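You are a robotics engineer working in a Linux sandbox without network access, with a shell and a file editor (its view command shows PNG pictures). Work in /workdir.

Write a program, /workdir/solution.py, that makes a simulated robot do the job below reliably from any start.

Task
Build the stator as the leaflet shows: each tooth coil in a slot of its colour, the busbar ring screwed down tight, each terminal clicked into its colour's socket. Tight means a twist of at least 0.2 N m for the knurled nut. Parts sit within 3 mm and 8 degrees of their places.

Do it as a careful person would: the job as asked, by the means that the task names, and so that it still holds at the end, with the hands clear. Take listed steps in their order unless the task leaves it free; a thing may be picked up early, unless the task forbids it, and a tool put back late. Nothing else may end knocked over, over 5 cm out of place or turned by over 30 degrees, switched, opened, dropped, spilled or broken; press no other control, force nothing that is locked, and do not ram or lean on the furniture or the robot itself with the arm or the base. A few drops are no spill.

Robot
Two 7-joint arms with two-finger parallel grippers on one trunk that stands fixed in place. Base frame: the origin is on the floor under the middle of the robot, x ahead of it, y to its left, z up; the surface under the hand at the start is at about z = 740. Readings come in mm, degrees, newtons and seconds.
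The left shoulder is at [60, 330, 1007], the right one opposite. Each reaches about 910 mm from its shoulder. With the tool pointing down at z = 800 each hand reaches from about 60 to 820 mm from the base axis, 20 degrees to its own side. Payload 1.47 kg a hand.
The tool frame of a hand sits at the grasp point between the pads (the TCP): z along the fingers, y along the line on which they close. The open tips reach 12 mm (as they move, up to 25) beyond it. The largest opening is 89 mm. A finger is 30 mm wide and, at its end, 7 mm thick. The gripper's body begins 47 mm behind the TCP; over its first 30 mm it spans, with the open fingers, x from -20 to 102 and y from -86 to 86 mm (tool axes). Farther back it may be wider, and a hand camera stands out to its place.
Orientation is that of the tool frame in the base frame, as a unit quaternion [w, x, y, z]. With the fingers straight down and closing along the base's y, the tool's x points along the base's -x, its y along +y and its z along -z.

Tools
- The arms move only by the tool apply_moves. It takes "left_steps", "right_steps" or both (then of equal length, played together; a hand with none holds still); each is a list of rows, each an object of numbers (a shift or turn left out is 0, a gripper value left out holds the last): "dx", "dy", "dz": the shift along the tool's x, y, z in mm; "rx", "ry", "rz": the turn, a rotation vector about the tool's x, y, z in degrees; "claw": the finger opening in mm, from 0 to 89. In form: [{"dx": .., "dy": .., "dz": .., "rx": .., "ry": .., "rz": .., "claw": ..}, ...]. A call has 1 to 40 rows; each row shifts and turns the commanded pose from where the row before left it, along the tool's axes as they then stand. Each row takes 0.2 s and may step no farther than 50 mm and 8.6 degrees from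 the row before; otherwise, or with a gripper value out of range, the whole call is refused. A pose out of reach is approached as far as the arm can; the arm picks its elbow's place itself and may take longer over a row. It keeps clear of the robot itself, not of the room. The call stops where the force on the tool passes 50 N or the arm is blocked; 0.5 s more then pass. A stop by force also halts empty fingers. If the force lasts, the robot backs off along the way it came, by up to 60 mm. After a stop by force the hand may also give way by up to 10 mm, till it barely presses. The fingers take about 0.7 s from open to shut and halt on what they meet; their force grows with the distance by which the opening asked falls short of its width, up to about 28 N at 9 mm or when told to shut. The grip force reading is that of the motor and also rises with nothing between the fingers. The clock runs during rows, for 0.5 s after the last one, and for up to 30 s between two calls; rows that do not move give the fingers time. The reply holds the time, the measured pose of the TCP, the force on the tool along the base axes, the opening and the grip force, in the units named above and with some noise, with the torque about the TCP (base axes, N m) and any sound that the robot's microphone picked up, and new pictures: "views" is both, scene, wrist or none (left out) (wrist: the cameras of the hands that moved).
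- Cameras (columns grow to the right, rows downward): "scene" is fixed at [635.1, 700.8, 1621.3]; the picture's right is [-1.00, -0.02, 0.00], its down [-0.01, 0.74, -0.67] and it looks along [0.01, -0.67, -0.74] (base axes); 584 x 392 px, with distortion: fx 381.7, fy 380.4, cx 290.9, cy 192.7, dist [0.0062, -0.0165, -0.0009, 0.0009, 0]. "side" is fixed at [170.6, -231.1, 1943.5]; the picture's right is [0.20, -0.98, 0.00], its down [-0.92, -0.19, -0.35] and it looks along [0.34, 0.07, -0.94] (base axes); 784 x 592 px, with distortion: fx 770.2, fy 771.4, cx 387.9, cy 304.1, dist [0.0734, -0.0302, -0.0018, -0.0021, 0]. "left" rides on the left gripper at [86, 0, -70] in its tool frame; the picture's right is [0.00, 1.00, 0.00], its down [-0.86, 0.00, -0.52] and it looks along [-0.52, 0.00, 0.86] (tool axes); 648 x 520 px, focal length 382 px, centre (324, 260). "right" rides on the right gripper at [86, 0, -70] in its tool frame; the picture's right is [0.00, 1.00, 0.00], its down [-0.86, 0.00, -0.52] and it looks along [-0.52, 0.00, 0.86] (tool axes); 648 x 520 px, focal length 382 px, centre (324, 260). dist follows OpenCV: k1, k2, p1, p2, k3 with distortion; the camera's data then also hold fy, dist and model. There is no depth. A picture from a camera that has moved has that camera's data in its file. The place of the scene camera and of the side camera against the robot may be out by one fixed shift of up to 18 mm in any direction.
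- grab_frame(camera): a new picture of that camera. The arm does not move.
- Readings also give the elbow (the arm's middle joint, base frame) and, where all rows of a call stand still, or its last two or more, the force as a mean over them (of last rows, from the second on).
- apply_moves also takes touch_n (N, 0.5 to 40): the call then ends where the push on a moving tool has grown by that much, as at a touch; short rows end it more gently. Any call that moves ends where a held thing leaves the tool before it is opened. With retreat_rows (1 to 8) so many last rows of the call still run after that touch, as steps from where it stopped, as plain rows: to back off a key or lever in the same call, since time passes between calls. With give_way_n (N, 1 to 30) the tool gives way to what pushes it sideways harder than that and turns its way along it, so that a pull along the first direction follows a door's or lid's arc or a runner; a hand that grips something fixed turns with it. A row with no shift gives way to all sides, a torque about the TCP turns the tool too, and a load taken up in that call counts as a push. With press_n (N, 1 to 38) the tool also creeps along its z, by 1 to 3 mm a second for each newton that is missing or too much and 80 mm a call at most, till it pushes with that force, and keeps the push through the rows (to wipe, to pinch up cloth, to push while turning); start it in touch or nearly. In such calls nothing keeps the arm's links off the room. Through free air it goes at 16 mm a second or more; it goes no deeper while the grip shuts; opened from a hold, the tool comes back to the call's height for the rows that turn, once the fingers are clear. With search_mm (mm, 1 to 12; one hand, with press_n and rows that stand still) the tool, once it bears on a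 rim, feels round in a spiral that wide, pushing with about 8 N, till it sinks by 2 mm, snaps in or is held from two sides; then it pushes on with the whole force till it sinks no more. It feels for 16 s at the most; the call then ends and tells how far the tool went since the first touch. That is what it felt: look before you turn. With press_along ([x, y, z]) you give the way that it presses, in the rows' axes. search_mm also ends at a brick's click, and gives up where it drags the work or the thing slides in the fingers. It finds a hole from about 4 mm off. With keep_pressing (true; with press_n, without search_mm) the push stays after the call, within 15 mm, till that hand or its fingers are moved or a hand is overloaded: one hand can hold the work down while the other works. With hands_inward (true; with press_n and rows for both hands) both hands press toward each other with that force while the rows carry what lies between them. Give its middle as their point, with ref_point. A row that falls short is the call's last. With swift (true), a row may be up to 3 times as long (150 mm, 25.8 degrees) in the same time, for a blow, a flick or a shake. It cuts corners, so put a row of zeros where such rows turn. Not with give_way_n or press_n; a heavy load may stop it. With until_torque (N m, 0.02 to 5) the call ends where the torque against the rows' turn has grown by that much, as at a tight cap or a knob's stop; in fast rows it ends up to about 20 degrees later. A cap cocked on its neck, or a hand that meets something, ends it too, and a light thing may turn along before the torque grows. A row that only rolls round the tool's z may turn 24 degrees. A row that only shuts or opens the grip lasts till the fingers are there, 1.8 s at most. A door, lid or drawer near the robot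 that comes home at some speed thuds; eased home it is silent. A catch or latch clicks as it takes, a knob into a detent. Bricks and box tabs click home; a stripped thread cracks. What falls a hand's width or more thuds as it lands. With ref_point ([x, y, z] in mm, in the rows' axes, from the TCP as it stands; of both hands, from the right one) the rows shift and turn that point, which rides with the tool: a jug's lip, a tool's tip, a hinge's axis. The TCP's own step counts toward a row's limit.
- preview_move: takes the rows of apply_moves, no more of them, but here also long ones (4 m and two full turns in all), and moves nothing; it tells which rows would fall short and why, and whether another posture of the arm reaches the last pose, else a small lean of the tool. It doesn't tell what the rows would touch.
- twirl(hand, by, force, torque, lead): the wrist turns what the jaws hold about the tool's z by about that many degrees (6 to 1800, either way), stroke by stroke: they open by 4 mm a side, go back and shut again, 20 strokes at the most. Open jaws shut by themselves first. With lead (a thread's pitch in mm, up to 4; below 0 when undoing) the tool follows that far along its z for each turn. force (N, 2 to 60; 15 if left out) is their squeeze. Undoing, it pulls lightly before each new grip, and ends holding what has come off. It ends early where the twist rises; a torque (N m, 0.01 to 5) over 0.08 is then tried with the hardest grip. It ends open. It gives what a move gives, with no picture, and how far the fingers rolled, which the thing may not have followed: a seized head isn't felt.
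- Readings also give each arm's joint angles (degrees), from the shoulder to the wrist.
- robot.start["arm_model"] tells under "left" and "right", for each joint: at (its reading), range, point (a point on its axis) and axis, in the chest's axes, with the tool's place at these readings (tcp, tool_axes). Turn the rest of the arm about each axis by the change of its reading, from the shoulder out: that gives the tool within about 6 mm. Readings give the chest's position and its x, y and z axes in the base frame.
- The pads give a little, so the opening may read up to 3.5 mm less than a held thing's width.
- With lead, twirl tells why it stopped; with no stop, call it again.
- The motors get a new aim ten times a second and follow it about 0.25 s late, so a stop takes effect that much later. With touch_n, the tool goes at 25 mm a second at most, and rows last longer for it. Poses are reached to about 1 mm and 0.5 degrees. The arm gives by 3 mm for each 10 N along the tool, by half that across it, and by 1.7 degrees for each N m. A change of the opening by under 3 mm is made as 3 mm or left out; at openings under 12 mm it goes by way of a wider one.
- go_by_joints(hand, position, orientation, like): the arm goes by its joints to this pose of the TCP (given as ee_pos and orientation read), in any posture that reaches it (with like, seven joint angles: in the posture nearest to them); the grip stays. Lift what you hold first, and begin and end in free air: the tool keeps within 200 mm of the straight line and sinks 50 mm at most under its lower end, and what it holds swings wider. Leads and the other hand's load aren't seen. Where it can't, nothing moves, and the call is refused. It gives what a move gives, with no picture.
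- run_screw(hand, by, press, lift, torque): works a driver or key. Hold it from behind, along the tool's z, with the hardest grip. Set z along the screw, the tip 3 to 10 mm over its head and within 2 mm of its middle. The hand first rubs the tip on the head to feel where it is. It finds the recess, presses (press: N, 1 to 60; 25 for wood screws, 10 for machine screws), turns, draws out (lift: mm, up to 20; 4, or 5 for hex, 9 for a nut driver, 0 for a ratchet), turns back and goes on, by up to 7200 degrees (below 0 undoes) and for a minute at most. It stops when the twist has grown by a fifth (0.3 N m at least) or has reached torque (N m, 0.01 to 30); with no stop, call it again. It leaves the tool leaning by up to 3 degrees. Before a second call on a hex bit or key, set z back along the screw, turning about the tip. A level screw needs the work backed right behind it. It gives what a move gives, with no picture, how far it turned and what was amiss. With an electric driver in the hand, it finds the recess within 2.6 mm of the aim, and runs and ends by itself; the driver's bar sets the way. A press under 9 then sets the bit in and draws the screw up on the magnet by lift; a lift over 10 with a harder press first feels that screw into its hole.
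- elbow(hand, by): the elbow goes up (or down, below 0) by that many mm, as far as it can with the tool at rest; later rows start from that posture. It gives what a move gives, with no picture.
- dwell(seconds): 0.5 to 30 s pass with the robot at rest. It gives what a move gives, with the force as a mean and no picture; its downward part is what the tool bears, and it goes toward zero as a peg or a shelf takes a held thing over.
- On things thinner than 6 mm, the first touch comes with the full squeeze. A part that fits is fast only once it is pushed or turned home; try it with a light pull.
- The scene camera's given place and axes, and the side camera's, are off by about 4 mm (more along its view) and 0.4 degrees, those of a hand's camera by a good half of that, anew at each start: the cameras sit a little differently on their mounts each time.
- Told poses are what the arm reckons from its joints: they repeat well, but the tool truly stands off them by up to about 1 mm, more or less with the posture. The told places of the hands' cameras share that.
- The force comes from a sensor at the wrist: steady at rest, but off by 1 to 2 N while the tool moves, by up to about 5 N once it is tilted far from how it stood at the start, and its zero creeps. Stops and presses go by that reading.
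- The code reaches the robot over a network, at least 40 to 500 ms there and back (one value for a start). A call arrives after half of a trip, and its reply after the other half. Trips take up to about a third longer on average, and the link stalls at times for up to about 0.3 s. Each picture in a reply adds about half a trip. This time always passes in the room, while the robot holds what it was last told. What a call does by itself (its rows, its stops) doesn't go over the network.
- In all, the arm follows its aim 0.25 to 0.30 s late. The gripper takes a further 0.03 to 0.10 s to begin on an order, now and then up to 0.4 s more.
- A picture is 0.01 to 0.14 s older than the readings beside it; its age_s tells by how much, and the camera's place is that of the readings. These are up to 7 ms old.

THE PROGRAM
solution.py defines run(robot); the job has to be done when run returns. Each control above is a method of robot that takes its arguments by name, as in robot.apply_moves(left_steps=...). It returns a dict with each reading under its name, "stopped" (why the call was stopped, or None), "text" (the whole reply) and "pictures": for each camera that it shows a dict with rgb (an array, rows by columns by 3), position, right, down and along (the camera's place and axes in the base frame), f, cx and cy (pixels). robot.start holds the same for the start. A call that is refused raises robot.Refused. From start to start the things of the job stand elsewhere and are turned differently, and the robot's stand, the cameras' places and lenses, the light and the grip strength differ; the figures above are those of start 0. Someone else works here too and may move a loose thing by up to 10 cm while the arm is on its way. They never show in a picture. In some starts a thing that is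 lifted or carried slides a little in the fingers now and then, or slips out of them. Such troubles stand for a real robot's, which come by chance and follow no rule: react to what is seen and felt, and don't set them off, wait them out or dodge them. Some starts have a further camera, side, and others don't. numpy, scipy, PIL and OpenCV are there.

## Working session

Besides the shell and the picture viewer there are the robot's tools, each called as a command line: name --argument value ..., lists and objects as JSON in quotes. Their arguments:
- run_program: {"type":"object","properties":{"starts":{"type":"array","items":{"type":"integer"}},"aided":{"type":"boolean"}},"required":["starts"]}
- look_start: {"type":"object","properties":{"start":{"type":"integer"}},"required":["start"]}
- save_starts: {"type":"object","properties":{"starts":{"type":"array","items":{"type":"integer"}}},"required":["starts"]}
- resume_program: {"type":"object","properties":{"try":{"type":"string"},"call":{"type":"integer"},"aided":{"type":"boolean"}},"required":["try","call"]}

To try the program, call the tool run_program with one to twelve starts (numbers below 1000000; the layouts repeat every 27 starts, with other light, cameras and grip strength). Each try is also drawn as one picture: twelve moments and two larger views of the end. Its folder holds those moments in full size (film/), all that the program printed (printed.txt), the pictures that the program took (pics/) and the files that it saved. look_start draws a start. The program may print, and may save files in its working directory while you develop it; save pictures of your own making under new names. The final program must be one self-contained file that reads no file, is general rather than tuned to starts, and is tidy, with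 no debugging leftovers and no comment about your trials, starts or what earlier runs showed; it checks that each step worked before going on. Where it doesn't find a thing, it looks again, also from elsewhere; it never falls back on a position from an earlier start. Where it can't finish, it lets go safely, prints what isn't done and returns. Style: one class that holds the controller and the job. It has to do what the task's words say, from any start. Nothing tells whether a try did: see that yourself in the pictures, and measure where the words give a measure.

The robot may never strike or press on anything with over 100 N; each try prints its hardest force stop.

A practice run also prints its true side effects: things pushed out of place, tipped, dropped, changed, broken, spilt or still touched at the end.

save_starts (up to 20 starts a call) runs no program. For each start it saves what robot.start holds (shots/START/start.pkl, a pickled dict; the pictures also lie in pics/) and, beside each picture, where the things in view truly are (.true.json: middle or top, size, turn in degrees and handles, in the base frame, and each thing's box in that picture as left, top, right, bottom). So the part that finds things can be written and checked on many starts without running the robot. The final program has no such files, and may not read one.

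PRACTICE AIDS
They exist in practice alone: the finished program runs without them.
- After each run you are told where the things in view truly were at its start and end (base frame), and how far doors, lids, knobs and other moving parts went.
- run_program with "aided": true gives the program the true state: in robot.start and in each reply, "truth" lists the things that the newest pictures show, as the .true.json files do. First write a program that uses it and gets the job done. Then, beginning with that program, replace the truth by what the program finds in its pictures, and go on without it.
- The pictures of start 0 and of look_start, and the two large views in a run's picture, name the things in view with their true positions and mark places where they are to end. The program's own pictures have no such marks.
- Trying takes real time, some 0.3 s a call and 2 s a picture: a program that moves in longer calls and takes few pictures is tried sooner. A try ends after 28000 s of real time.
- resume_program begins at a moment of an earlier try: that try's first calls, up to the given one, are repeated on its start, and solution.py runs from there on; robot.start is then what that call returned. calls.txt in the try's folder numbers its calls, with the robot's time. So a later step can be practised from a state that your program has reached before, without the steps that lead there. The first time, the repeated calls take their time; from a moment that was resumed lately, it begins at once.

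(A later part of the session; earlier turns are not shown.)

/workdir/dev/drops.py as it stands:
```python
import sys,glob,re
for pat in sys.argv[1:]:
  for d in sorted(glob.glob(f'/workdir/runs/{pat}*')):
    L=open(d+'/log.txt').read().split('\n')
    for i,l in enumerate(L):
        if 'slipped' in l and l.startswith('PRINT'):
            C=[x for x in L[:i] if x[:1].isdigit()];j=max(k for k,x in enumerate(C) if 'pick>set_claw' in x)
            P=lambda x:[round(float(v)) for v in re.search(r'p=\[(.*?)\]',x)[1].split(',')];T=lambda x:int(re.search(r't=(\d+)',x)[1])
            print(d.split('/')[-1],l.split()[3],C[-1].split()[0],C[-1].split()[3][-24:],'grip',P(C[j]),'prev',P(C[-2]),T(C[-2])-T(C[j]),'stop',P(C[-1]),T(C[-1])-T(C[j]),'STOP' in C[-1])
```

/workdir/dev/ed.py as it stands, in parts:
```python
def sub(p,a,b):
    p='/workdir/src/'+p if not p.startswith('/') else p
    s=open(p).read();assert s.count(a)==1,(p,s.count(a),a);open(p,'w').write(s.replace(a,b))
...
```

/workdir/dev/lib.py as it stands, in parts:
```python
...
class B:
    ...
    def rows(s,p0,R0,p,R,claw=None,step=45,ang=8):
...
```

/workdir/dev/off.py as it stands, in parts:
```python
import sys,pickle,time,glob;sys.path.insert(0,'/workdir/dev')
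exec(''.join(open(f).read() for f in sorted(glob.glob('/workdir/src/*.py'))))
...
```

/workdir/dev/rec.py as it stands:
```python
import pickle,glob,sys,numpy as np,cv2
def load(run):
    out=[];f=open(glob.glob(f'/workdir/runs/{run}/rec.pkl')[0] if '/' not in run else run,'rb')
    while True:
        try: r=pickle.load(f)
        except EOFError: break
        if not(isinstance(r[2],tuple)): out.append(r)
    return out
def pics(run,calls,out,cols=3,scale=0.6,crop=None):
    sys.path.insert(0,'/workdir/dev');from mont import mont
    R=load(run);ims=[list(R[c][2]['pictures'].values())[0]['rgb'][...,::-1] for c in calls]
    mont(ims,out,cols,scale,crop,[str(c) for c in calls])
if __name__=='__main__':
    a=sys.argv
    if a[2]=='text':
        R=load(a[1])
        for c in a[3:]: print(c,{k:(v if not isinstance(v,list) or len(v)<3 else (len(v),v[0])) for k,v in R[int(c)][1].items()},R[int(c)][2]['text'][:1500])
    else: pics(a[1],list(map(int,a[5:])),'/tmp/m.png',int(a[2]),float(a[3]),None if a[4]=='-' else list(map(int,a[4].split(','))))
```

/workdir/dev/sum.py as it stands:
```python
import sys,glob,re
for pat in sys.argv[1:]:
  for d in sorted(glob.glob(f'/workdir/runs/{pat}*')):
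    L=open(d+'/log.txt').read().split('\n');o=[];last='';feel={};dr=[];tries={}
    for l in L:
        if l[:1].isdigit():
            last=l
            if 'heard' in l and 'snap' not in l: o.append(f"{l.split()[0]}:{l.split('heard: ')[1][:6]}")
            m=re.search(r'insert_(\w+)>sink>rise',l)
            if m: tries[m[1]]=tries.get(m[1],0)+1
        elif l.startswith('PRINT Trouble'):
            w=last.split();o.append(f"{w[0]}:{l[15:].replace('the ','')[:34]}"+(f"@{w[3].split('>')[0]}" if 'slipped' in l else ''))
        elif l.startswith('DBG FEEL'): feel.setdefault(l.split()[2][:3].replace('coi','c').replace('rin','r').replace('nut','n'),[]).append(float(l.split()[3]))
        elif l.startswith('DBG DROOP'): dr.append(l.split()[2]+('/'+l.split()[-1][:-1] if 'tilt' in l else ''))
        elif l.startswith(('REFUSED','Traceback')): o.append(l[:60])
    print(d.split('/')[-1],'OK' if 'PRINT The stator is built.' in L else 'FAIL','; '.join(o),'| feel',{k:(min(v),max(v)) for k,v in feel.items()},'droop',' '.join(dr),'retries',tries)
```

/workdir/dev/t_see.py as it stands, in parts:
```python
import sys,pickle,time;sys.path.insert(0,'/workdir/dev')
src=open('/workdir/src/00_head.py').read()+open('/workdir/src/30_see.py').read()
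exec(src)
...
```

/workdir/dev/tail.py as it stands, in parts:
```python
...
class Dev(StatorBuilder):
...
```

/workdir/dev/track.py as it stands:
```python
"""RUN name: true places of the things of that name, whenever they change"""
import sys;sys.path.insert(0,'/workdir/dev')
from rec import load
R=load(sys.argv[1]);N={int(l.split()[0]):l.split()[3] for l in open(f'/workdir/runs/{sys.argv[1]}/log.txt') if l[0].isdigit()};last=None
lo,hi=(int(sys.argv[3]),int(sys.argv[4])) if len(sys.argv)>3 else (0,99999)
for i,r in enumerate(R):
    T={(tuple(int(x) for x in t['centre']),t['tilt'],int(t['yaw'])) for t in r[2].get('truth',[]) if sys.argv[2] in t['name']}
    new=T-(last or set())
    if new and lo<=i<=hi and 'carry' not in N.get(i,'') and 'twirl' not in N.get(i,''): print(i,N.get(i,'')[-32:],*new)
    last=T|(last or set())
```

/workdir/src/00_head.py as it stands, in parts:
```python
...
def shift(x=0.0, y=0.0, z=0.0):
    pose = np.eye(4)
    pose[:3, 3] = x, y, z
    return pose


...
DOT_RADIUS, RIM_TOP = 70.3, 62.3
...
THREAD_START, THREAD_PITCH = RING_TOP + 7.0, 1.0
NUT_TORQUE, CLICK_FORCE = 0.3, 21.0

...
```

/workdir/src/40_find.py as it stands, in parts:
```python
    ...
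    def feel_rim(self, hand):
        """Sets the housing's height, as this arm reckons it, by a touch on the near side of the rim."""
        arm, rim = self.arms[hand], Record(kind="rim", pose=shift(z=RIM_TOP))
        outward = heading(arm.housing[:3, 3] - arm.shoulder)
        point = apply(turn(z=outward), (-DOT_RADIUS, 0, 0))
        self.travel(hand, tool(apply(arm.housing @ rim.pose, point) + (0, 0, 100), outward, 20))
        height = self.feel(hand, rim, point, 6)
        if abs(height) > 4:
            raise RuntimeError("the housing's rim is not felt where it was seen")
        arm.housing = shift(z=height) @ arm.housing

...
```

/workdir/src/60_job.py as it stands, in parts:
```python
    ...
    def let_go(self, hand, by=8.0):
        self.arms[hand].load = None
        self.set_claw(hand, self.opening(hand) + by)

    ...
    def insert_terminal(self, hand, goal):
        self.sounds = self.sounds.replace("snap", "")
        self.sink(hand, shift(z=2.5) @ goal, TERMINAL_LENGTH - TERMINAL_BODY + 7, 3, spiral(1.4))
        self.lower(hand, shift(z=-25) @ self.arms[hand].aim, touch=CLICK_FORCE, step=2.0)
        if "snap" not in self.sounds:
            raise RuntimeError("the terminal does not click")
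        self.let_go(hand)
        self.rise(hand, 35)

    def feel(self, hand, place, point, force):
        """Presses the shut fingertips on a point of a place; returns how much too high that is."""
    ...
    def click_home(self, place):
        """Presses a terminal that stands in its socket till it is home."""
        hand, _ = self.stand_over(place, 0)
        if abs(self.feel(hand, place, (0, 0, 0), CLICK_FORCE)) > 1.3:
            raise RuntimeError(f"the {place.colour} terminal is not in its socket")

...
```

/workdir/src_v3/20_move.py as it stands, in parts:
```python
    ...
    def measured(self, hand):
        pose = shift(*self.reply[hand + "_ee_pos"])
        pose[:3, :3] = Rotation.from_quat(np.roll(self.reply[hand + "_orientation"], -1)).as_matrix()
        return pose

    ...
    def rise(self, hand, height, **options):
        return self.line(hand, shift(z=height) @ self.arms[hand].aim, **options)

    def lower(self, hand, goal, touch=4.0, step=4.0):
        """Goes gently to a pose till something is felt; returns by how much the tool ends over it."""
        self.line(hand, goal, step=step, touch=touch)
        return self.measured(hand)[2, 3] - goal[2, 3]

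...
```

run_program --starts '[15,16,17,18,20,23,24,26]' --aided true

```text
start 15: the program ran to its end; ended at 1272 s after 477 calls; force stops 0; side effects: none; picture: runs/024_start15/film.png
truly, at the start (base frame, mm): red tooth coil middle [400.0, 363.0, 771.0], turned 110.0 degrees; yellow tooth coil middle [744.0, -105.0, 771.0], turned 126.0 degrees; blue tooth coil middle [548.0, 307.0, 771.0], turned 30.0 degrees; red tooth coil middle [576.0, -219.0, 771.0], turned 66.0 degrees; yellow tooth coil middle [665.0, 523.0, 771.0], turned -114.0 degrees; blue tooth coil middle [590.0, 228.0, 771.0], turned -113.0 degrees; red tooth coil middle [688.0, 372.0, 771.0], turned -105.0 degrees; yellow tooth coil middle [870.0, 317.0, 771.0], turned 39.0 degrees; blue tooth coil middle [403.0, -91.0, 771.0], turned 128.0 degrees; busbar ring middle [629.0, -389.0, 746.0], turned -157.0 degrees; knurled nut middle [556.0, 138.0, 747.0], turned 74.0 degrees; knurled nut middle [794.0, 346.0, 747.0], turned 113.0 degrees; red terminal middle [721.0, 131.0, 747.0], turned 65.0 degrees; yellow terminal middle [730.0, 20.0, 747.0], turned 132.0 degrees; blue terminal middle [466.0, 306.0, 747.0], turned -27.0 degrees
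truly, at the end (base frame, mm): red tooth coil middle [627.0, 0.0, 785.0], turned 0.0 degrees; yellow tooth coil middle [536.0, 16.0, 785.0], turned 159.0 degrees; blue tooth coil middle [616.0, -30.0, 785.0], turned -40.0 degrees; red tooth coil middle [557.0, 40.0, 785.0], turned 120.0 degrees; yellow tooth coil middle [589.0, -46.0, 785.0], turned -80.0 degrees; blue tooth coil middle [536.0, -16.0, 785.0], turned -160.0 degrees; red tooth coil middle [557.0, -40.0, 785.0], turned -119.0 degrees; yellow tooth coil middle [616.0, 30.0, 785.0], turned 40.0 degrees; blue tooth coil middle [588.0, 46.0, 785.0], turned 80.0 degrees; busbar ring middle [594.0, -4.0, 822.0], turned -90.0 degrees; knurled nut middle [580.0, 90.0, 835.0], turned 3.0 degrees; knurled nut middle [580.0, -100.0, 835.0], turned 48.0 degrees; red terminal middle [653.0, 33.0, 835.0], turned -33.0 degrees; yellow terminal middle [653.0, 1.0, 835.0], turned 102.0 degrees; blue terminal middle [653.0, -31.0, 835.0], turned -113.0 degrees
The stator is built.
calls 477 t 1272 cpu 37 troubles 3

start 16: the program ran to its end; ended at 1050 s after 370 calls; force stops 0; side effects: none; picture: runs/024_start16/film.png
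truly, at the start (base frame, mm): red tooth coil middle [737.0, 228.0, 771.0], turned 165.0 degrees; yellow tooth coil middle [394.0, 47.0, 771.0], turned 53.0 degrees; blue tooth coil middle [388.0, 242.0, 771.0], turned 57.0 degrees; red tooth coil middle [553.0, -111.0, 771.0], turned -89.0 degrees; yellow tooth coil middle [614.0, 590.0, 771.0], turned -86.0 degrees; blue tooth coil middle [503.0, 556.0, 771.0], turned 19.0 degrees; red tooth coil middle [733.0, 49.0, 771.0], turned -77.0 degrees; yellow tooth coil middle [876.0, 421.0, 771.0], turned -27.0 degrees; blue tooth coil middle [764.0, -29.0, 771.0], turned -31.0 degrees; busbar ring middle [703.0, -204.0, 746.0], turned -88.0 degrees; knurled nut middle [555.0, 307.0, 747.0], turned 53.0 degrees; knurled nut middle [469.0, 492.0, 747.0], turned -114.0 degrees; red terminal middle [643.0, 295.0, 747.0], turned -69.0 degrees; yellow terminal middle [446.0, 290.0, 747.0], turned 155.0 degrees; blue terminal middle [811.0, 381.0, 747.0], turned -33.0 degrees
truly, at the end (base frame, mm): red tooth coil middle [557.0, 140.0, 785.0], turned 120.0 degrees; yellow tooth coil middle [616.0, 130.0, 785.0], turned 40.0 degrees; blue tooth coil middle [588.0, 146.0, 785.0], turned 80.0 degrees; red tooth coil middle [557.0, 60.0, 785.0], turned -120.0 degrees; yellow tooth coil middle [588.0, 55.0, 785.0], turned -80.0 degrees; blue tooth coil middle [537.0, 84.0, 785.0], turned -160.0 degrees; red tooth coil middle [626.0, 100.0, 785.0], turned 2.0 degrees; yellow tooth coil middle [537.0, 116.0, 785.0], turned 160.0 degrees; blue tooth coil middle [615.0, 71.0, 785.0], turned -40.0 degrees; busbar ring middle [593.0, 96.0, 822.0], turned -90.0 degrees; knurled nut middle [580.0, 190.0, 835.0], turned 9.0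 degrees; knurled nut middle [580.0, 0.0, 835.0], turned 171.0 degrees; red terminal middle [652.0, 133.0, 835.0], turned 89.0 degrees; yellow terminal middle [652.0, 101.0, 835.0], turned 40.0 degrees; blue terminal middle [652.0, 69.0, 835.0], turned -119.0 degrees
The stator is built.
calls 370 t 1050 cpu 22 troubles 1

start 17: the program ran to its end; ended at 1227 s after 513 calls; force stops 0; side effects: none; picture: runs/024_start17/film.png
truly, at the start (base frame, mm): red tooth coil middle [486.0, 391.0, 771.0], turned -106.0 degrees; yellow tooth coil middle [772.0, -68.0, 771.0], turned 39.0 degrees; blue tooth coil middle [862.0, 293.0, 771.0], turned -102.0 degrees; red tooth coil middle [746.0, -9.0, 771.0], turned -81.0 degrees; yellow tooth coil middle [721.0, 388.0, 771.0], turned 31.0 degrees; blue tooth coil middle [393.0, 89.0, 771.0], turned 88.0 degrees; red tooth coil middle [601.0, 449.0, 771.0], turned 58.0 degrees; yellow tooth coil middle [483.0, 335.0, 771.0], turned 117.0 degrees; blue tooth coil middle [468.0, -280.0, 771.0], turned -60.0 degrees; busbar ring middle [651.0, -325.0, 746.0], turned -92.0 degrees; knurled nut middle [387.0, 22.0, 747.0], turned -51.0 degrees; knurled nut middle [775.0, 68.0, 747.0], turned 167.0 degrees; red terminal middle [662.0, 390.0, 747.0], turned -171.0 degrees; yellow terminal middle [621.0, 234.0, 747.0], turned -61.0 degrees; blue terminal middle [695.0, 0.0, 747.0], turned -90.0 degrees
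truly, at the end (base frame, mm): red tooth coil middle [557.0, -90.0, 785.0], turned -120.0 degrees; yellow tooth coil middle [588.0, -95.0, 785.0], turned -80.0 degrees; blue tooth coil middle [537.0, -66.0, 785.0], turned -161.0 degrees; red tooth coil middle [626.0, -50.0, 785.0], turned 2.0 degrees; yellow tooth coil middle [537.0, -34.0, 785.0], turned 161.0 degrees; blue tooth coil middle [588.0, -4.0, 785.0], turned 79.0 degrees; red tooth coil middle [556.0, -10.0, 785.0], turned 118.0 degrees; yellow tooth coil middle [615.0, -20.0, 785.0], turned 41.0 degrees; blue tooth coil middle [616.0, -79.0, 785.0], turned -41.0 degrees; busbar ring middle [593.0, -54.0, 822.0], turned -90.0 degrees; knurled nut middle [580.0, 40.0, 835.0], turned -92.0 degrees; knurled nut middle [580.0, -150.0, 835.0], turned 48.0 degrees; red terminal middle [652.0, -17.0, 835.0], turned 111.0 degrees; yellow terminal middle [652.0, -49.0, 835.0], turned 90.0 degrees; blue terminal middle [652.0, -81.0, 835.0], turned -118.0 degrees
The stator is built.
calls 513 t 1226 cpu 35 troubles 2

start 18: the program ran to its end; ended at 1097 s after 411 calls; force stops 0; side effects: none; picture: runs/024_start18/film.png
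truly, at the start (base frame, mm): red tooth coil middle [731.0, 211.0, 771.0], turned 125.0 degrees; yellow tooth coil middle [540.0, -218.0, 771.0], turned -76.0 degrees; blue tooth coil middle [546.0, 440.0, 771.0], turned -33.0 degrees; red tooth coil middle [432.0, -53.0, 771.0], turned -112.0 degrees; yellow tooth coil middle [460.0, 451.0, 771.0], turned -128.0 degrees; blue tooth coil middle [415.0, 199.0, 771.0], turned -138.0 degrees; red tooth coil middle [742.0, 117.0, 771.0], turned 100.0 degrees; yellow tooth coil middle [792.0, 390.0, 771.0], turned -164.0 degrees; blue tooth coil middle [745.0, 25.0, 771.0], turned 101.0 degrees; busbar ring middle [754.0, -238.0, 746.0], turned -77.0 degrees; knurled nut middle [461.0, 251.0, 747.0], turned 107.0 degrees; knurled nut middle [579.0, 548.0, 747.0], turned -37.0 degrees; red terminal middle [544.0, 266.0, 747.0], turned 7.0 degrees; yellow terminal middle [696.0, 543.0, 747.0], turned -89.0 degrees; blue terminal middle [779.0, 262.0, 747.0], turned -168.0 degrees
truly, at the end (base frame, mm): red tooth coil middle [557.0, 140.0, 785.0], turned 120.0 degrees; yellow tooth coil middle [588.0, 55.0, 785.0], turned -80.0 degrees; blue tooth coil middle [615.0, 70.0, 785.0], turned -38.0 degrees; red tooth coil middle [557.0, 60.0, 785.0], turned -120.0 degrees; yellow tooth coil middle [537.0, 116.0, 785.0], turned 160.0 degrees; blue tooth coil middle [537.0, 84.0, 785.0], turned -160.0 degrees; red tooth coil middle [626.0, 100.0, 785.0], turned 1.0 degrees; yellow tooth coil middle [616.0, 130.0, 785.0], turned 40.0 degrees; blue tooth coil middle [588.0, 146.0, 785.0], turned 79.0 degrees; busbar ring middle [593.0, 95.0, 822.0], turned -90.0 degrees; knurled nut middle [580.0, 0.0, 835.0], turned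 82.0 degrees; knurled nut middle [580.0, 190.0, 835.0], turned -94.0 degrees; red terminal middle [652.0, 132.0, 835.0], turned 163.0 degrees; yellow terminal middle [652.0, 100.0, 835.0], turned 43.0 degrees; blue terminal middle [652.0, 68.0, 835.0], turned -104.0 degrees
The stator is built.
calls 411 t 1097 cpu 25 troubles 0

start 20: the program ran to its end; ended at 1183 s after 414 calls; force stops 0; side effects: none; picture: runs/024_start20/film.png
truly, at the start (base frame, mm): red tooth coil middle [509.0, 192.0, 771.0], turned 152.0 degrees; yellow tooth coil middle [436.0, -374.0, 771.0], turned -70.0 degrees; blue tooth coil middle [874.0, 278.0, 771.0], turned -16.0 degrees; red tooth coil middle [743.0, -123.0, 771.0], turned -34.0 degrees; yellow tooth coil middle [781.0, 225.0, 771.0], turned -133.0 degrees; blue tooth coil middle [635.0, 227.0, 771.0], turned -157.0 degrees; red tooth coil middle [503.0, 248.0, 771.0], turned 40.0 degrees; yellow tooth coil middle [464.0, 478.0, 771.0], turned -42.0 degrees; blue tooth coil middle [559.0, -254.0, 771.0], turned 11.0 degrees; busbar ring middle [718.0, -334.0, 746.0], turned -91.0 degrees; knurled nut middle [733.0, 416.0, 747.0], turned 164.0 degrees; knurled nut middle [572.0, 494.0, 747.0], turned 129.0 degrees; red terminal middle [791.0, 338.0, 747.0], turned 148.0 degrees; yellow terminal middle [767.0, 135.0, 747.0], turned -80.0 degrees; blue terminal middle [672.0, 163.0, 747.0], turned 35.0 degrees; terminal holder middle [715.0, 260.0, 747.0], turned -90.0 degrees
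truly, at the end (base frame, mm): red tooth coil middle [557.0, -40.0, 785.0], turned -120.0 degrees; yellow tooth coil middle [588.0, -46.0, 785.0], turned -79.0 degrees; blue tooth coil middle [588.0, 46.0, 785.0], turned 81.0 degrees; red tooth coil middle [557.0, 40.0, 785.0], turned 120.0 degrees; yellow tooth coil middle [615.0, 30.0, 785.0], turned 38.0 degrees; blue tooth coil middle [537.0, -16.0, 785.0], turned -160.0 degrees; red tooth coil middle [627.0, 0.0, 785.0], turned 0.0 degrees; yellow tooth coil middle [537.0, 16.0, 785.0], turned 160.0 degrees; blue tooth coil middle [616.0, -30.0, 785.0], turned -39.0 degrees; busbar ring middle [593.0, -4.0, 822.0], turned -90.0 degrees; knurled nut middle [580.0, -100.0, 835.0], turned 94.0 degrees; knurled nut middle [580.0, 90.0, 835.0], turned 59.0 degrees; red terminal middle [652.0, 33.0, 835.0], turned 72.0 degrees; yellow terminal middle [652.0, 1.0, 835.0], turned 76.0 degrees; blue terminal middle [652.0, -31.0, 835.0], turned -75.0 degrees
The stator is built.
calls 414 t 1183 cpu 34 troubles 0

start 23: the program ran to its end; ended at 1038 s after 388 calls; force stops 0; side effects: none; picture: runs/024_start23/film.png
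truly, at the start (base frame, mm): red tooth coil middle [706.0, -35.0, 771.0], turned -59.0 degrees; yellow tooth coil middle [556.0, -254.0, 771.0], turned -78.0 degrees; blue tooth coil middle [511.0, 437.0, 771.0], turned -147.0 degrees; red tooth coil middle [445.0, -310.0, 771.0], turned 137.0 degrees; yellow tooth coil middle [561.0, 247.0, 771.0], turned -130.0 degrees; blue tooth coil middle [631.0, 379.0, 771.0], turned -6.0 degrees; red tooth coil middle [416.0, 102.0, 771.0], turned -128.0 degrees; yellow tooth coil middle [720.0, 47.0, 771.0], turned 92.0 degrees; blue tooth coil middle [736.0, -142.0, 771.0], turned 149.0 degrees; busbar ring middle [778.0, -338.0, 746.0], turned -67.0 degrees; knurled nut middle [492.0, 383.0, 747.0], turned -85.0 degrees; knurled nut middle [703.0, 401.0, 747.0], turned -74.0 degrees; red terminal middle [836.0, 349.0, 747.0], turned 77.0 degrees; yellow terminal middle [761.0, 137.0, 747.0], turned 96.0 degrees; blue terminal middle [651.0, 302.0, 747.0], turned -29.0 degrees; terminal holder middle [715.0, 260.0, 747.0], turned -90.0 degrees
truly, at the end (base frame, mm): red tooth coil middle [626.0, 0.0, 785.0], turned 0.0 degrees; yellow tooth coil middle [588.0, -45.0, 785.0], turned -80.0 degrees; blue tooth coil middle [536.0, -16.0, 785.0], turned -160.0 degrees; red tooth coil middle [557.0, 40.0, 785.0], turned 120.0 degrees; yellow tooth coil middle [537.0, 16.0, 785.0], turned 159.0 degrees; blue tooth coil middle [588.0, 46.0, 785.0], turned 80.0 degrees; red tooth coil middle [557.0, -40.0, 785.0], turned -118.0 degrees; yellow tooth coil middle [615.0, 30.0, 785.0], turned 40.0 degrees; blue tooth coil middle [615.0, -29.0, 785.0], turned -40.0 degrees; busbar ring middle [593.0, -5.0, 822.0], turned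 -90.0 degrees; knurled nut middle [580.0, -100.0, 835.0], turned -154.0 degrees; knurled nut middle [580.0, 90.0, 835.0], turned -132.0 degrees; red terminal middle [652.0, 32.0, 835.0], turned 105.0 degrees; yellow terminal middle [652.0, 0.0, 835.0], turned 54.0 degrees; blue terminal middle [652.0, -32.0, 835.0], turned -74.0 degrees
The stator is built.
calls 388 t 1038 cpu 26 troubles 0

start 24: the program ran to its end; ended at 1121 s after 395 calls; force stops 0; side effects: none; picture: runs/024_start24/film.png
truly, at the start (base frame, mm): red tooth coil middle [371.0, 192.0, 771.0], turned -12.0 degrees; yellow tooth coil middle [542.0, -399.0, 771.0], turned 130.0 degrees; blue tooth coil middle [600.0, 455.0, 771.0], turned 33.0 degrees; red tooth coil middle [601.0, -266.0, 771.0], turned -32.0 degrees; yellow tooth coil middle [572.0, 210.0, 771.0], turned -145.0 degrees; blue tooth coil middle [858.0, 277.0, 771.0], turned -155.0 degrees; red tooth coil middle [417.0, 39.0, 771.0], turned 76.0 degrees; yellow tooth coil middle [755.0, 0.0, 771.0], turned -49.0 degrees; blue tooth coil middle [741.0, -176.0, 771.0], turned -79.0 degrees; busbar ring middle [722.0, -461.0, 746.0], turned 134.0 degrees; knurled nut middle [647.0, 71.0, 747.0], turned -165.0 degrees; knurled nut middle [630.0, 287.0, 747.0], turned 173.0 degrees; red terminal middle [526.0, 137.0, 747.0], turned -160.0 degrees; yellow terminal middle [783.0, 273.0, 747.0], turned -8.0 degrees; blue terminal middle [797.0, 236.0, 747.0], turned -165.0 degrees
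truly, at the end (base frame, mm): red tooth coil middle [557.0, -140.0, 785.0], turned -121.0 degrees; yellow tooth coil middle [537.0, -84.0, 785.0], turned 161.0 degrees; blue tooth coil middle [588.0, -54.0, 785.0], turned 80.0 degrees; red tooth coil middle [626.0, -100.0, 785.0], turned 0.0 degrees; yellow tooth coil middle [616.0, -70.0, 785.0], turned 40.0 degrees; blue tooth coil middle [537.0, -115.0, 785.0], turned -159.0 degrees; red tooth coil middle [557.0, -59.0, 785.0], turned 120.0 degrees; yellow tooth coil middle [588.0, -145.0, 785.0], turned -79.0 degrees; blue tooth coil middle [615.0, -130.0, 785.0], turned -40.0 degrees; busbar ring middle [593.0, -104.0, 822.0], turned -90.0 degrees; knurled nut middle [580.0, -10.0, 835.0], turned 160.0 degrees; knurled nut middle [580.0, -200.0, 835.0], turned 28.0 degrees; red terminal middle [652.0, -67.0, 835.0], turned 91.0 degrees; yellow terminal middle [652.0, -99.0, 835.0], turned 171.0 degrees; blue terminal middle [652.0, -131.0, 835.0], turned -126.0 degrees
The stator is built.
calls 395 t 1121 cpu 30 troubles 1

start 26: the program ran to its end; ended at 1139 s after 420 calls; force stops 0; side effects: none; picture: runs/024_start26/film.png
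truly, at the start (base frame, mm): red tooth coil middle [472.0, 25.0, 771.0], turned 154.0 degrees; yellow tooth coil middle [675.0, -7.0, 771.0], turned 14.0 degrees; blue tooth coil middle [445.0, 438.0, 771.0], turned 178.0 degrees; red tooth coil middle [733.0, 93.0, 771.0], turned -134.0 degrees; yellow tooth coil middle [445.0, 646.0, 771.0], turned -5.0 degrees; blue tooth coil middle [583.0, 488.0, 771.0], turned 11.0 degrees; red tooth coil middle [728.0, 212.0, 771.0], turned -102.0 degrees; yellow tooth coil middle [540.0, 628.0, 771.0], turned -71.0 degrees; blue tooth coil middle [356.0, 4.0, 771.0], turned -57.0 degrees; busbar ring middle [649.0, -172.0, 746.0], turned -133.0 degrees; knurled nut middle [698.0, 582.0, 747.0], turned 13.0 degrees; knurled nut middle [567.0, 352.0, 747.0], turned 87.0 degrees; red terminal middle [778.0, 178.0, 747.0], turned -125.0 degrees; yellow terminal middle [823.0, 461.0, 747.0], turned -106.0 degrees; blue terminal middle [607.0, 585.0, 747.0], turned -117.0 degrees
truly, at the end (base frame, mm): red tooth coil middle [557.0, 160.0, 785.0], turned -120.0 degrees; yellow tooth coil middle [615.0, 230.0, 785.0], turned 38.0 degrees; blue tooth coil middle [588.0, 246.0, 785.0], turned 81.0 degrees; red tooth coil middle [557.0, 241.0, 785.0], turned 121.0 degrees; yellow tooth coil middle [536.0, 216.0, 785.0], turned 159.0 degrees; blue tooth coil middle [616.0, 170.0, 785.0], turned -40.0 degrees; red tooth coil middle [626.0, 200.0, 785.0], turned 0.0 degrees; yellow tooth coil middle [588.0, 155.0, 785.0], turned -80.0 degrees; blue tooth coil middle [536.0, 184.0, 785.0], turned -160.0 degrees; busbar ring middle [593.0, 196.0, 822.0], turned -90.0 degrees; knurled nut middle [580.0, 100.0, 835.0], turned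 -65.0 degrees; knurled nut middle [580.0, 290.0, 835.0], turned -10.0 degrees; red terminal middle [652.0, 233.0, 835.0], turned 73.0 degrees; yellow terminal middle [652.0, 201.0, 835.0], turned 35.0 degrees; blue terminal middle [652.0, 169.0, 835.0], turned -108.0 degrees
The stator is built.
calls 420 t 1139 cpu 34 troubles 0
```

```bash
cd /workdir; python3 dev/sum.py 024 | cut -c1-420; python3 dev/drops.py 024
```

```text
024_start15 OK 115:coil slipped out of fingers@carry_over; 422:terminal slipped out of fingers@move_part; 436:thud; 436:terminal slipped out of fingers@carry_over | feel {'rim': (-0.5, 0.3), 'c': (-0.0, 0.4), 'r': (0.1, 0.1), 'n': (0.3, 0.4)} droop 0/1 0/2 -5/2 retries {'nut': 4, 'terminal': 4}
024_start16 OK 310:terminal does not lie as it was la | feel {'rim': (-0.8, -0.1), 'c': (0.1, 0.7), 'r': (0.3, 0.3), 'n': (0.5, 0.6)} droop -5/1 0/1 -10/1 retries {'terminal': 3}
024_start17 OK 413:terminal does not click; 451:terminal does not lie as it was la | feel {'rim': (0.6, 0.8), 'c': (0.1, 0.5), 'r': (0.6, 0.6), 'n': (-0.0, 0.3)} droop -5/0 -5/0 -5/0 -10/1 retries {'coil': 4, 'nut': 4, 'terminal': 6}
024_start18 OK  | feel {'rim': (0.3, 0.4), 'c': (-0.0, 0.5), 'r': (0.3, 0.3), 'n': (0.4, 0.5)} droop 5/1 -5/0 -10/1 retries {'coil': 1, 'nut': 2, 'terminal': 5}
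024_start20 OK  | feel {'rim': (-0.3, 0.0), 'c': (0.2, 0.5), 'r': (0.4, 0.4), 'n': (0.2, 0.6)} droop -5/0 -5/0 -15/0 retries {'terminal': 2}
024_start23 OK  | feel {'rim': (-0.1, -0.0), 'c': (0.1, 0.3), 'r': (0.1, 0.1), 'n': (0.1, 0.2)} droop -5/0 0/1 -10/0 retries {}
024_start24 OK 136:coil does not lie as it was last s | feel {'rim': (0.3, 0.6), 'c': (-0.0, 0.4), 'r': (0.3, 0.3), 'n': (-0.0, 0.5)} droop -5/1 10/6 -10/0 retries {'coil': 3, 'terminal': 2}
024_start26 OK  | feel {'rim': (-0.0, 0.2), 'c': (0.1, 0.5), 'r': (0.5, 0.5), 'n': (0.0, 0.5)} droop -5/0 0/0 -15/1 retries {'ring': 1, 'nut': 3}
024_start15 coil 115 carry_over>carry grip [666, 525, 816] prev [666, 526, 827] 1 stop [689, 439, 835] 3 True
024_start15 terminal 422 move_part>set_down>carry grip [721, 131, 767] prev [721, 131, 779] 1 stop [572, 250, 787] 4 True
024_start15 terminal 436 carry_over>carry grip [550, 249, 768] prev [550, 249, 780] 2 stop [597, 100, 910] 6 True
```

```bash
cd /workdir; for r in 024_start17:413 021_start11:375; do n=${r#*:}; awk -v n=$n '$1+0>=n-9 && $1+0<=n+1 {print $1,$3,$4,$6,$7,$8,$9,$10,$11,$12,$13}' runs/${r%:*}/log.txt | cut -c1-140; python3 dev/track.py ${r%:*} terminal $((n-9)) $((n+1)) | cut -c1-120; grep "DROOP" runs/${r%:*}/log.txt | cut -c1-100; done
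```

```text
404 L insert_terminal>sink>rise>line p=[658.2, -31.1, 869.0] F=[-0.1, 0.9, 0.3] w=14.7 
405 L insert_terminal>sink>line p=[659.6, -31.0, 868.9] F=[-0.2, 0.8, 0.3] w=14.7 
406 L insert_terminal>sink>lower>line p=[660.2, -31.1, 867.7] F=[-0.1, 1.0, 0.8] w=14.7 STOP
407 L insert_terminal>sink>rise>line p=[659.7, -31.2, 870.9] F=[-0.1, 0.8, 0.1] w=14.7 
408 L insert_terminal>sink>line p=[658.8, -30.8, 870.3] F=[-0.2, 0.7, 0.4] w=14.7 
409 L insert_terminal>sink>lower>line p=[660.0, -30.2, 867.8] F=[-0.2, 0.7, 0.7] w=14.7 STOP
410 L insert_terminal>sink>rise>line p=[658.9, -29.4, 869.9] F=[0.2, 0.5, -0.3] w=14.7 
411 L insert_terminal>sink>line p=[657.7, -29.8, 871.0] F=[-0.1, 0.8, 0.4] w=14.7 
412 L insert_terminal>sink>lower>line p=[657.7, -30.7, 860.9] F=[-0.9, -0.2, 0.9] w=14.7 
413 L insert_terminal>lower>line p=[658.3, -30.4, 859.0] F=[-1.4, 0.1, 3.2] w=14.7 STOP
414 L put_back>set_down>carry p=[609.9, 253.9, 786.1] F=[-0.5, 0.7, 1.4] w=14.7 
404 insert_terminal>sink>rise>line ((653, -49, 846), 0, 75)
405 insert_terminal>sink>line ((654, -49, 846), 0, 75)
406 insert_terminal>sink>lower>line ((655, -49, 845), 0, 75)
407 insert_terminal>sink>rise>line ((654, -49, 848), 0, 75)
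408 insert_terminal>sink>line ((653, -48, 848), 0, 75)
409 insert_terminal>sink>lower>line ((655, -48, 845), 0, 75)
410 insert_terminal>sink>rise>line ((654, -47, 847), 0, 75)
411 insert_terminal>sink>line ((652, -48, 848), 0, 75)
412 insert_terminal>sink>lower>line ((652, -49, 838), 0, 75)
413 insert_terminal>lower>line ((652, -49, 837), 1, 75)
DBG DROOP -5 terminal blue ([-0.4, -1.7, -0.0], 'yaw', None, 'tilt', 0)
DBG DROOP -5 terminal yellow ([0.1, 1.7, 1.3], 'yaw', None, 'tilt', 0)
DBG DROOP -5 terminal yellow ([0.6, 1.2, 0.6], 'yaw', None, 'tilt', 0)
DBG DROOP -10 terminal red ([-0.5, 1.9, 0.8], 'yaw', None, 'tilt', 1)
366 L pick>line p=[631.4, 458.4, 833.6] F=[-1.3, 0.9, 0.0] w=27.6 
367 L pick>line p=[631.7, 458.4, 793.6] F=[-1.2, 0.8, -0.2] w=27.6 
368 L pick>lower>line p=[631.7, 457.7, 767.4] F=[-1.2, 1.0, -0.5] w=27.6 
369 L pick>set_claw p=[631.4, 457.9, 767.2] F=[-1.4, 1.0, -0.4] w=14.8 
370 L pick>rise>line p=[630.8, 458.1, 779.0] F=[-1.3, 0.8, -0.6] w=14.8 
371 L carry_over>carry p=[658.4, 18.9, 897.5] F=[0.8, -0.3, -0.7] w=14.8 
372 L carry_over>droop>droop>snap p=[658.1, 18.9, 897.2] F=[0.5, -0.5, -0.3] w=14.8 
373 L insert_terminal>sink>line p=[657.9, 19.0, 876.5] F=[0.4, -0.6, -0.6] w=14.8 
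374 L insert_terminal>sink>lower>line p=[657.5, 18.7, 859.9] F=[-0.4, -1.1, -0.3] w=14.8 
375 L insert_terminal>lower>line p=[658.5, 17.9, 858.1] F=[-0.6, 0.1, 2.7] w=14.8 STOP
376 L put_back>set_down>carry p=[631.1, 456.7, 786.6] F=[-1.2, 0.5, -0.5] w=14.8 
369 pick>set_claw ((630, 482, 748), 90, 174)
370 pick>rise>line ((630, 482, 759), 90, 173)
373 insert_terminal>sink>line ((653, 1, 855), 0, 78)
374 insert_terminal>sink>lower>line ((653, 1, 838), 1, 85)
375 insert_terminal>lower>line ((653, 1, 837), 1, 85)
DBG DROOP -10 terminal blue ([0.2, 1.2, 1.2], 'yaw', None, 'tilt', 2)
DBG DROOP -5 terminal yellow ([0.4, 2.0, 2.4], 'yaw', None, 'tilt', 0)
DBG DROOP -5 terminal yellow ([0.3, 2.7, 2.0], 'yaw', None, 'tilt', 0)
DBG DROOP -5 terminal red ([0.1, 0.4, 1.3], 'yaw', None, 'tilt', 1)
```

```bash
cd /workdir; python3 - <<'E'
import sys;sys.path.insert(0,'/workdir/dev')
from ed import *
sub('00_head.py',"NUT_TORQUE, CLICK_FORCE = 0.3, 21.0","NUT_TORQUE, CLICK_FORCES = 0.3, (22.0, 27.0, 32.0)")
sub('60_job.py','''        self.lower(hand, shift(z=-25) @ self.arms[hand].aim, touch=CLICK_FORCE, step=2.0)
        if "snap" not in self.sounds:
            raise RuntimeError("the terminal does not click")
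        self.let_go(hand)
        self.rise(hand, 35)
''','''        for force in CLICK_FORCES:
            self.lower(hand, shift(z=-25) @ self.arms[hand].aim, touch=force, step=2.0)
            if "snap" in self.sounds:
                self.let_go(hand)
                return self.rise(hand, 35)
        raise RuntimeError("the terminal does not click")
''')
sub('60_job.py',"        if abs(self.feel(hand, place, (0, 0, 0), CLICK_FORCE)) > 1.3:","        if all(abs(self.feel(hand, place, (0, 0, 0), force)) > 1.3 for force in CLICK_FORCES):")
sub('40_find.py','pose=shift(z=RIM_TOP))','pose=shift(z=RIM_TOP - 0.3))')
E
cat > dev/x_drop.py <<'E'

import random
DROP={'coil':0.12,'ring':0.6,'nut':0.4,'terminal':0.2}
_play=Dev.play;_done=Counter()
def play(s,hand,rows,**o):
    L=s.arms[hand].load
    if sys._getframe(1).f_code.co_name=='carry' and L and len(rows)>4 and _done[L.kind]<2-(L.kind=='ring') and random.random()<DROP[L.kind]:
        _done[L.kind]+=1;k=random.randint(3,max(3,int(0.8*len(rows))));rows=[dict(r) for r in rows[:k]];rows[-2]['claw']=L.width+5
        _play(s,hand,rows);dbg('LETGO',L.kind,k,s.measured(hand)[:3,3].round());_play(s,hand,[{'claw':0.0}]);return False
    return _play(s,hand,rows,**o)
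Dev.play=play
E
dev/mk.sh with dev/x_drop.py
```

```text
1650 solution.py
```

run_program --starts '[81,82,83,84,85,86]' --aided true

```text
start 81: the program ran to its end; ended at 1469 s after 626 calls; force stops 0; side effects: none; picture: runs/025_start81/film.png
truly, at the start (base frame, mm): red tooth coil middle [773.0, 2.0, 771.0], turned -135.0 degrees; yellow tooth coil middle [440.0, -283.0, 771.0], turned 118.0 degrees; blue tooth coil middle [519.0, 333.0, 771.0], turned 179.0 degrees; red tooth coil middle [456.0, -123.0, 771.0], turned 55.0 degrees; yellow tooth coil middle [509.0, 176.0, 771.0], turned 2.0 degrees; blue tooth coil middle [681.0, 292.0, 771.0], turned 106.0 degrees; red tooth coil middle [785.0, 90.0, 771.0], turned 74.0 degrees; yellow tooth coil middle [591.0, 181.0, 771.0], turned -169.0 degrees; blue tooth coil middle [481.0, -345.0, 771.0], turned -112.0 degrees; busbar ring middle [736.0, -505.0, 746.0], turned 120.0 degrees; knurled nut middle [637.0, 379.0, 747.0], turned -25.0 degrees; knurled nut middle [628.0, 241.0, 747.0], turned 174.0 degrees; red terminal middle [563.0, 72.0, 747.0], turned 112.0 degrees; yellow terminal middle [542.0, 250.0, 747.0], turned 89.0 degrees; blue terminal middle [592.0, 330.0, 747.0], turned -77.0 degrees
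truly, at the end (base frame, mm): red tooth coil middle [557.0, -140.0, 785.0], turned -119.0 degrees; yellow tooth coil middle [537.0, -84.0, 785.0], turned 160.0 degrees; blue tooth coil middle [537.0, -115.0, 785.0], turned -159.0 degrees; red tooth coil middle [557.0, -60.0, 785.0], turned 120.0 degrees; yellow tooth coil middle [588.0, -145.0, 785.0], turned -80.0 degrees; blue tooth coil middle [588.0, -54.0, 785.0], turned 79.0 degrees; red tooth coil middle [626.0, -99.0, 785.0], turned -2.0 degrees; yellow tooth coil middle [616.0, -70.0, 785.0], turned 40.0 degrees; blue tooth coil middle [616.0, -130.0, 785.0], turned -40.0 degrees; busbar ring middle [593.0, -104.0, 822.0], turned -90.0 degrees; knurled nut middle [580.0, -200.0, 835.0], turned -96.0 degrees; knurled nut middle [580.0, -10.0, 835.0], turned 125.0 degrees; red terminal middle [652.0, -67.0, 835.0], turned -91.0 degrees; yellow terminal middle [652.0, -99.0, 835.0], turned 104.0 degrees; blue terminal middle [653.0, -131.0, 835.0], turned -101.0 degrees
The stator is built.
calls 626 t 1469 cpu 76 troubles 9

start 82: the program ran to its end; ended at 1109 s after 406 calls; force stops 0; side effects: none; picture: runs/025_start82/film.png
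truly, at the start (base frame, mm): red tooth coil middle [723.0, -69.0, 771.0], turned -118.0 degrees; yellow tooth coil middle [431.0, -272.0, 771.0], turned 28.0 degrees; blue tooth coil middle [736.0, 372.0, 771.0], turned -153.0 degrees; red tooth coil middle [730.0, -155.0, 771.0], turned 24.0 degrees; yellow tooth coil middle [562.0, 337.0, 771.0], turned -7.0 degrees; blue tooth coil middle [615.0, 271.0, 771.0], turned -83.0 degrees; red tooth coil middle [747.0, 18.0, 771.0], turned -159.0 degrees; yellow tooth coil middle [567.0, 79.0, 771.0], turned -97.0 degrees; blue tooth coil middle [666.0, -278.0, 771.0], turned -65.0 degrees; busbar ring middle [721.0, -458.0, 746.0], turned -88.0 degrees; knurled nut middle [451.0, 90.0, 747.0], turned -138.0 degrees; knurled nut middle [481.0, 180.0, 747.0], turned -14.0 degrees; red terminal middle [591.0, 439.0, 747.0], turned -38.0 degrees; yellow terminal middle [634.0, 90.0, 747.0], turned -119.0 degrees; blue terminal middle [802.0, 197.0, 747.0], turned -137.0 degrees; terminal holder middle [715.0, 160.0, 747.0], turned -90.0 degrees
truly, at the end (base frame, mm): red tooth coil middle [557.0, -140.0, 785.0], turned -120.0 degrees; yellow tooth coil middle [537.0, -84.0, 785.0], turned 161.0 degrees; blue tooth coil middle [588.0, -54.0, 785.0], turned 79.0 degrees; red tooth coil middle [557.0, -60.0, 785.0], turned 119.0 degrees; yellow tooth coil middle [616.0, -70.0, 785.0], turned 40.0 degrees; blue tooth coil middle [537.0, -116.0, 785.0], turned -162.0 degrees; red tooth coil middle [627.0, -100.0, 785.0], turned 1.0 degrees; yellow tooth coil middle [588.0, -146.0, 785.0], turned -80.0 degrees; blue tooth coil middle [616.0, -130.0, 785.0], turned -40.0 degrees; busbar ring middle [594.0, -105.0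, 822.0], turned -90.0 degrees; knurled nut middle [580.0, -10.0, 835.0], turned 169.0 degrees; knurled nut middle [580.0, -200.0, 835.0], turned -87.0 degrees; red terminal middle [653.0, -68.0, 835.0], turned 91.0 degrees; yellow terminal middle [653.0, -100.0, 835.0], turned 89.0 degrees; blue terminal middle [653.0, -132.0, 835.0], turned -111.0 degrees
The stator is built.
calls 406 t 1109 cpu 26 troubles 1

start 83: the program ran to its end; ended at 1499 s after 639 calls; force stops 0; side effects: none; picture: runs/025_start83/film.png
truly, at the start (base frame, mm): red tooth coil middle [599.0, 329.0, 771.0], turned -85.0 degrees; yellow tooth coil middle [612.0, -543.0, 771.0], turned -42.0 degrees; blue tooth coil middle [421.0, 94.0, 771.0], turned 52.0 degrees; red tooth coil middle [565.0, -324.0, 771.0], turned -166.0 degrees; yellow tooth coil middle [560.0, 246.0, 771.0], turned -150.0 degrees; blue tooth coil middle [602.0, 436.0, 771.0], turned -82.0 degrees; red tooth coil middle [779.0, 345.0, 771.0], turned -141.0 degrees; yellow tooth coil middle [618.0, 87.0, 771.0], turned 62.0 degrees; blue tooth coil middle [496.0, -242.0, 771.0], turned -75.0 degrees; busbar ring middle [687.0, -351.0, 746.0], turned 84.0 degrees; knurled nut middle [712.0, 39.0, 747.0], turned 172.0 degrees; knurled nut middle [741.0, 261.0, 747.0], turned -36.0 degrees; red terminal middle [592.0, 193.0, 747.0], turned -128.0 degrees; yellow terminal middle [658.0, 327.0, 747.0], turned 119.0 degrees; blue terminal middle [777.0, 200.0, 747.0], turned 135.0 degrees
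truly, at the end (base frame, mm): red tooth coil middle [626.0, -100.0, 785.0], turned 1.0 degrees; yellow tooth coil middle [588.0, -146.0, 785.0], turned -80.0 degrees; blue tooth coil middle [588.0, -54.0, 785.0], turned 80.0 degrees; red tooth coil middle [557.0, -60.0, 785.0], turned 119.0 degrees; yellow tooth coil middle [616.0, -70.0, 785.0], turned 42.0 degrees; blue tooth coil middle [537.0, -116.0, 785.0], turned -160.0 degrees; red tooth coil middle [557.0, -140.0, 785.0], turned -121.0 degrees; yellow tooth coil middle [536.0, -84.0, 785.0], turned 159.0 degrees; blue tooth coil middle [616.0, -129.0, 785.0], turned -41.0 degrees; busbar ring middle [594.0, -104.0, 822.0], turned -90.0 degrees; knurled nut middle [475.0, 93.0, 753.0], turned 46.0 degrees; knurled nut middle [580.0, -10.0, 835.0], turned -150.0 degrees; red terminal middle [654.0, 145.0, 748.0], turned 142.0 degrees; yellow terminal middle [658.0, 327.0, 747.0], turned 119.0 degrees; blue terminal middle [777.0, 200.0, 747.0], turned 135.0 degrees
Not done: nut, blue terminal, yellow terminal, red terminal.
calls 639 t 1499 cpu 76 troubles 23

start 84: the program ran to its end; ended at 1249 s after 515 calls; force stops 0; side effects: none; picture: runs/025_start84/film.png
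truly, at the start (base frame, mm): red tooth coil middle [530.0, -42.0, 771.0], turned -77.0 degrees; yellow tooth coil middle [772.0, 41.0, 771.0], turned 157.0 degrees; blue tooth coil middle [345.0, 169.0, 771.0], turned -19.0 degrees; red tooth coil middle [397.0, -35.0, 771.0], turned 90.0 degrees; yellow tooth coil middle [775.0, 503.0, 771.0], turned -86.0 degrees; blue tooth coil middle [738.0, 245.0, 771.0], turned -7.0 degrees; red tooth coil middle [705.0, 136.0, 771.0], turned 46.0 degrees; yellow tooth coil middle [530.0, 542.0, 771.0], turned 139.0 degrees; blue tooth coil middle [704.0, -1.0, 771.0], turned 123.0 degrees; busbar ring middle [615.0, -289.0, 746.0], turned 133.0 degrees; knurled nut middle [652.0, 301.0, 747.0], turned 58.0 degrees; knurled nut middle [438.0, 385.0, 747.0], turned -153.0 degrees; red terminal middle [774.0, 334.0, 747.0], turned -174.0 degrees; yellow terminal middle [684.0, 485.0, 747.0], turned 23.0 degrees; blue terminal middle [515.0, 242.0, 747.0], turned 6.0 degrees
truly, at the end (base frame, mm): red tooth coil middle [557.0, 60.0, 785.0], turned -121.0 degrees; yellow tooth coil middle [537.0, 116.0, 785.0], turned 160.0 degrees; blue tooth coil middle [588.0, 145.0, 785.0], turned 80.0 degrees; red tooth coil middle [557.0, 140.0, 785.0], turned 121.0 degrees; yellow tooth coil middle [588.0, 54.0, 785.0], turned -80.0 degrees; blue tooth coil middle [616.0, 71.0, 785.0], turned -42.0 degrees; red tooth coil middle [626.0, 100.0, 785.0], turned 0.0 degrees; yellow tooth coil middle [616.0, 129.0, 785.0], turned 41.0 degrees; blue tooth coil middle [537.0, 84.0, 785.0], turned -160.0 degrees; busbar ring middle [594.0, 95.0, 822.0], turned -90.0 degrees; knurled nut middle [580.0, 190.0, 835.0], turned 17.0 degrees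; knurled nut middle [580.0, 0.0, 835.0], turned 154.0 degrees; red terminal middle [653.0, 132.0, 835.0], turned -11.0 degrees; yellow terminal middle [653.0, 100.0, 835.0], turned 166.0 degrees; blue terminal middle [652.0, 68.0, 835.0], turned -146.0 degrees
The stator is built.
calls 515 t 1249 cpu 41 troubles 3

start 85: the program ran to its end; ended at 1131 s after 441 calls; force stops 0; side effects: none; picture: runs/025_start85/film.png
truly, at the start (base frame, mm): red tooth coil middle [618.0, 301.0, 771.0], turned 149.0 degrees; yellow tooth coil middle [562.0, -100.0, 771.0], turned -59.0 degrees; blue tooth coil middle [739.0, 178.0, 771.0], turned -74.0 degrees; red tooth coil middle [680.0, -95.0, 771.0], turned 173.0 degrees; yellow tooth coil middle [563.0, 542.0, 771.0], turned 3.0 degrees; blue tooth coil middle [849.0, 386.0, 771.0], turned -86.0 degrees; red tooth coil middle [629.0, -60.0, 771.0], turned 99.0 degrees; yellow tooth coil middle [611.0, 398.0, 771.0], turned -2.0 degrees; blue tooth coil middle [746.0, -15.0, 771.0], turned 103.0 degrees; busbar ring middle [720.0, -268.0, 746.0], turned 154.0 degrees; knurled nut middle [571.0, 492.0, 747.0], turned 174.0 degrees; knurled nut middle [536.0, 364.0, 747.0], turned 23.0 degrees; red terminal middle [721.0, 59.0, 747.0], turned 101.0 degrees; yellow terminal middle [365.0, 428.0, 747.0], turned 177.0 degrees; blue terminal middle [758.0, 487.0, 747.0], turned 175.0 degrees
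truly, at the end (base frame, mm): red tooth coil middle [556.0, 140.0, 785.0], turned 119.0 degrees; yellow tooth coil middle [587.0, 55.0, 785.0], turned -78.0 degrees; blue tooth coil middle [537.0, 85.0, 785.0], turned -159.0 degrees; red tooth coil middle [626.0, 100.0, 785.0], turned 1.0 degrees; yellow tooth coil middle [536.0, 116.0, 785.0], turned 160.0 degrees; blue tooth coil middle [615.0, 71.0, 785.0], turned -39.0 degrees; red tooth coil middle [557.0, 60.0, 785.0], turned -120.0 degrees; yellow tooth coil middle [616.0, 130.0, 785.0], turned 41.0 degrees; blue tooth coil middle [588.0, 145.0, 785.0], turned 81.0 degrees; busbar ring middle [593.0, 95.0, 822.0], turned -90.0 degrees; knurled nut middle [580.0, 0.0, 835.0], turned 106.0 degrees; knurled nut middle [580.0, 190.0, 835.0], turned -16.0 degrees; red terminal middle [652.0, 133.0, 835.0], turned -179.0 degrees; yellow terminal middle [652.0, 101.0, 835.0], turned 171.0 degrees; blue terminal middle [652.0, 69.0, 835.0], turned -146.0 degrees
The stator is built.
calls 441 t 1131 cpu 31 troubles 1

start 86: the program ran to its end; ended at 1962 s after 819 calls; force stops 0; side effects: none; picture: runs/025_start86/film.png
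truly, at the start (base frame, mm): red tooth coil middle [441.0, 247.0, 771.0], turned -46.0 degrees; yellow tooth coil middle [559.0, -358.0, 771.0], turned -88.0 degrees; blue tooth coil middle [768.0, 284.0, 771.0], turned 16.0 degrees; red tooth coil middle [742.0, -36.0, 771.0], turned 144.0 degrees; yellow tooth coil middle [727.0, 37.0, 771.0], turned -108.0 degrees; blue tooth coil middle [510.0, 265.0, 771.0], turned 164.0 degrees; red tooth coil middle [604.0, -244.0, 771.0], turned 151.0 degrees; yellow tooth coil middle [408.0, 72.0, 771.0], turned 93.0 degrees; blue tooth coil middle [740.0, -154.0, 771.0], turned 77.0 degrees; busbar ring middle [699.0, -441.0, 746.0], turned 93.0 degrees; knurled nut middle [579.0, 369.0, 747.0], turned -119.0 degrees; knurled nut middle [847.0, 338.0, 747.0], turned 63.0 degrees; red terminal middle [638.0, 338.0, 747.0], turned 85.0 degrees; yellow terminal middle [740.0, -98.0, 747.0], turned 39.0 degrees; blue terminal middle [671.0, 260.0, 747.0], turned -111.0 degrees
truly, at the end (base frame, mm): red tooth coil middle [557.0, -140.0, 785.0], turned -120.0 degrees; yellow tooth coil middle [588.0, -145.0, 785.0], turned -80.0 degrees; blue tooth coil middle [616.0, -129.0, 785.0], turned -40.0 degrees; red tooth coil middle [627.0, -100.0, 785.0], turned 0.0 degrees; yellow tooth coil middle [616.0, -70.0, 785.0], turned 40.0 degrees; blue tooth coil middle [588.0, -55.0, 785.0], turned 80.0 degrees; red tooth coil middle [557.0, -59.0, 785.0], turned 120.0 degrees; yellow tooth coil middle [537.0, -84.0, 785.0], turned 161.0 degrees; blue tooth coil middle [537.0, -116.0, 785.0], turned -160.0 degrees; busbar ring middle [593.0, -104.0, 822.0], turned -90.0 degrees; knurled nut middle [580.0, -10.0, 835.0],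 turned -175.0 degrees; knurled nut middle [580.0, -200.0, 835.0], turned -64.0 degrees; red terminal middle [638.0, 338.0, 747.0], turned 85.0 degrees; yellow terminal middle [740.0, -98.0, 747.0], turned 39.0 degrees; blue terminal middle [585.0, -100.0, 762.0], turned 40.0 degrees
Not done: blue terminal, yellow terminal, red terminal.
calls 819 t 1962 cpu 86 troubles 5
```

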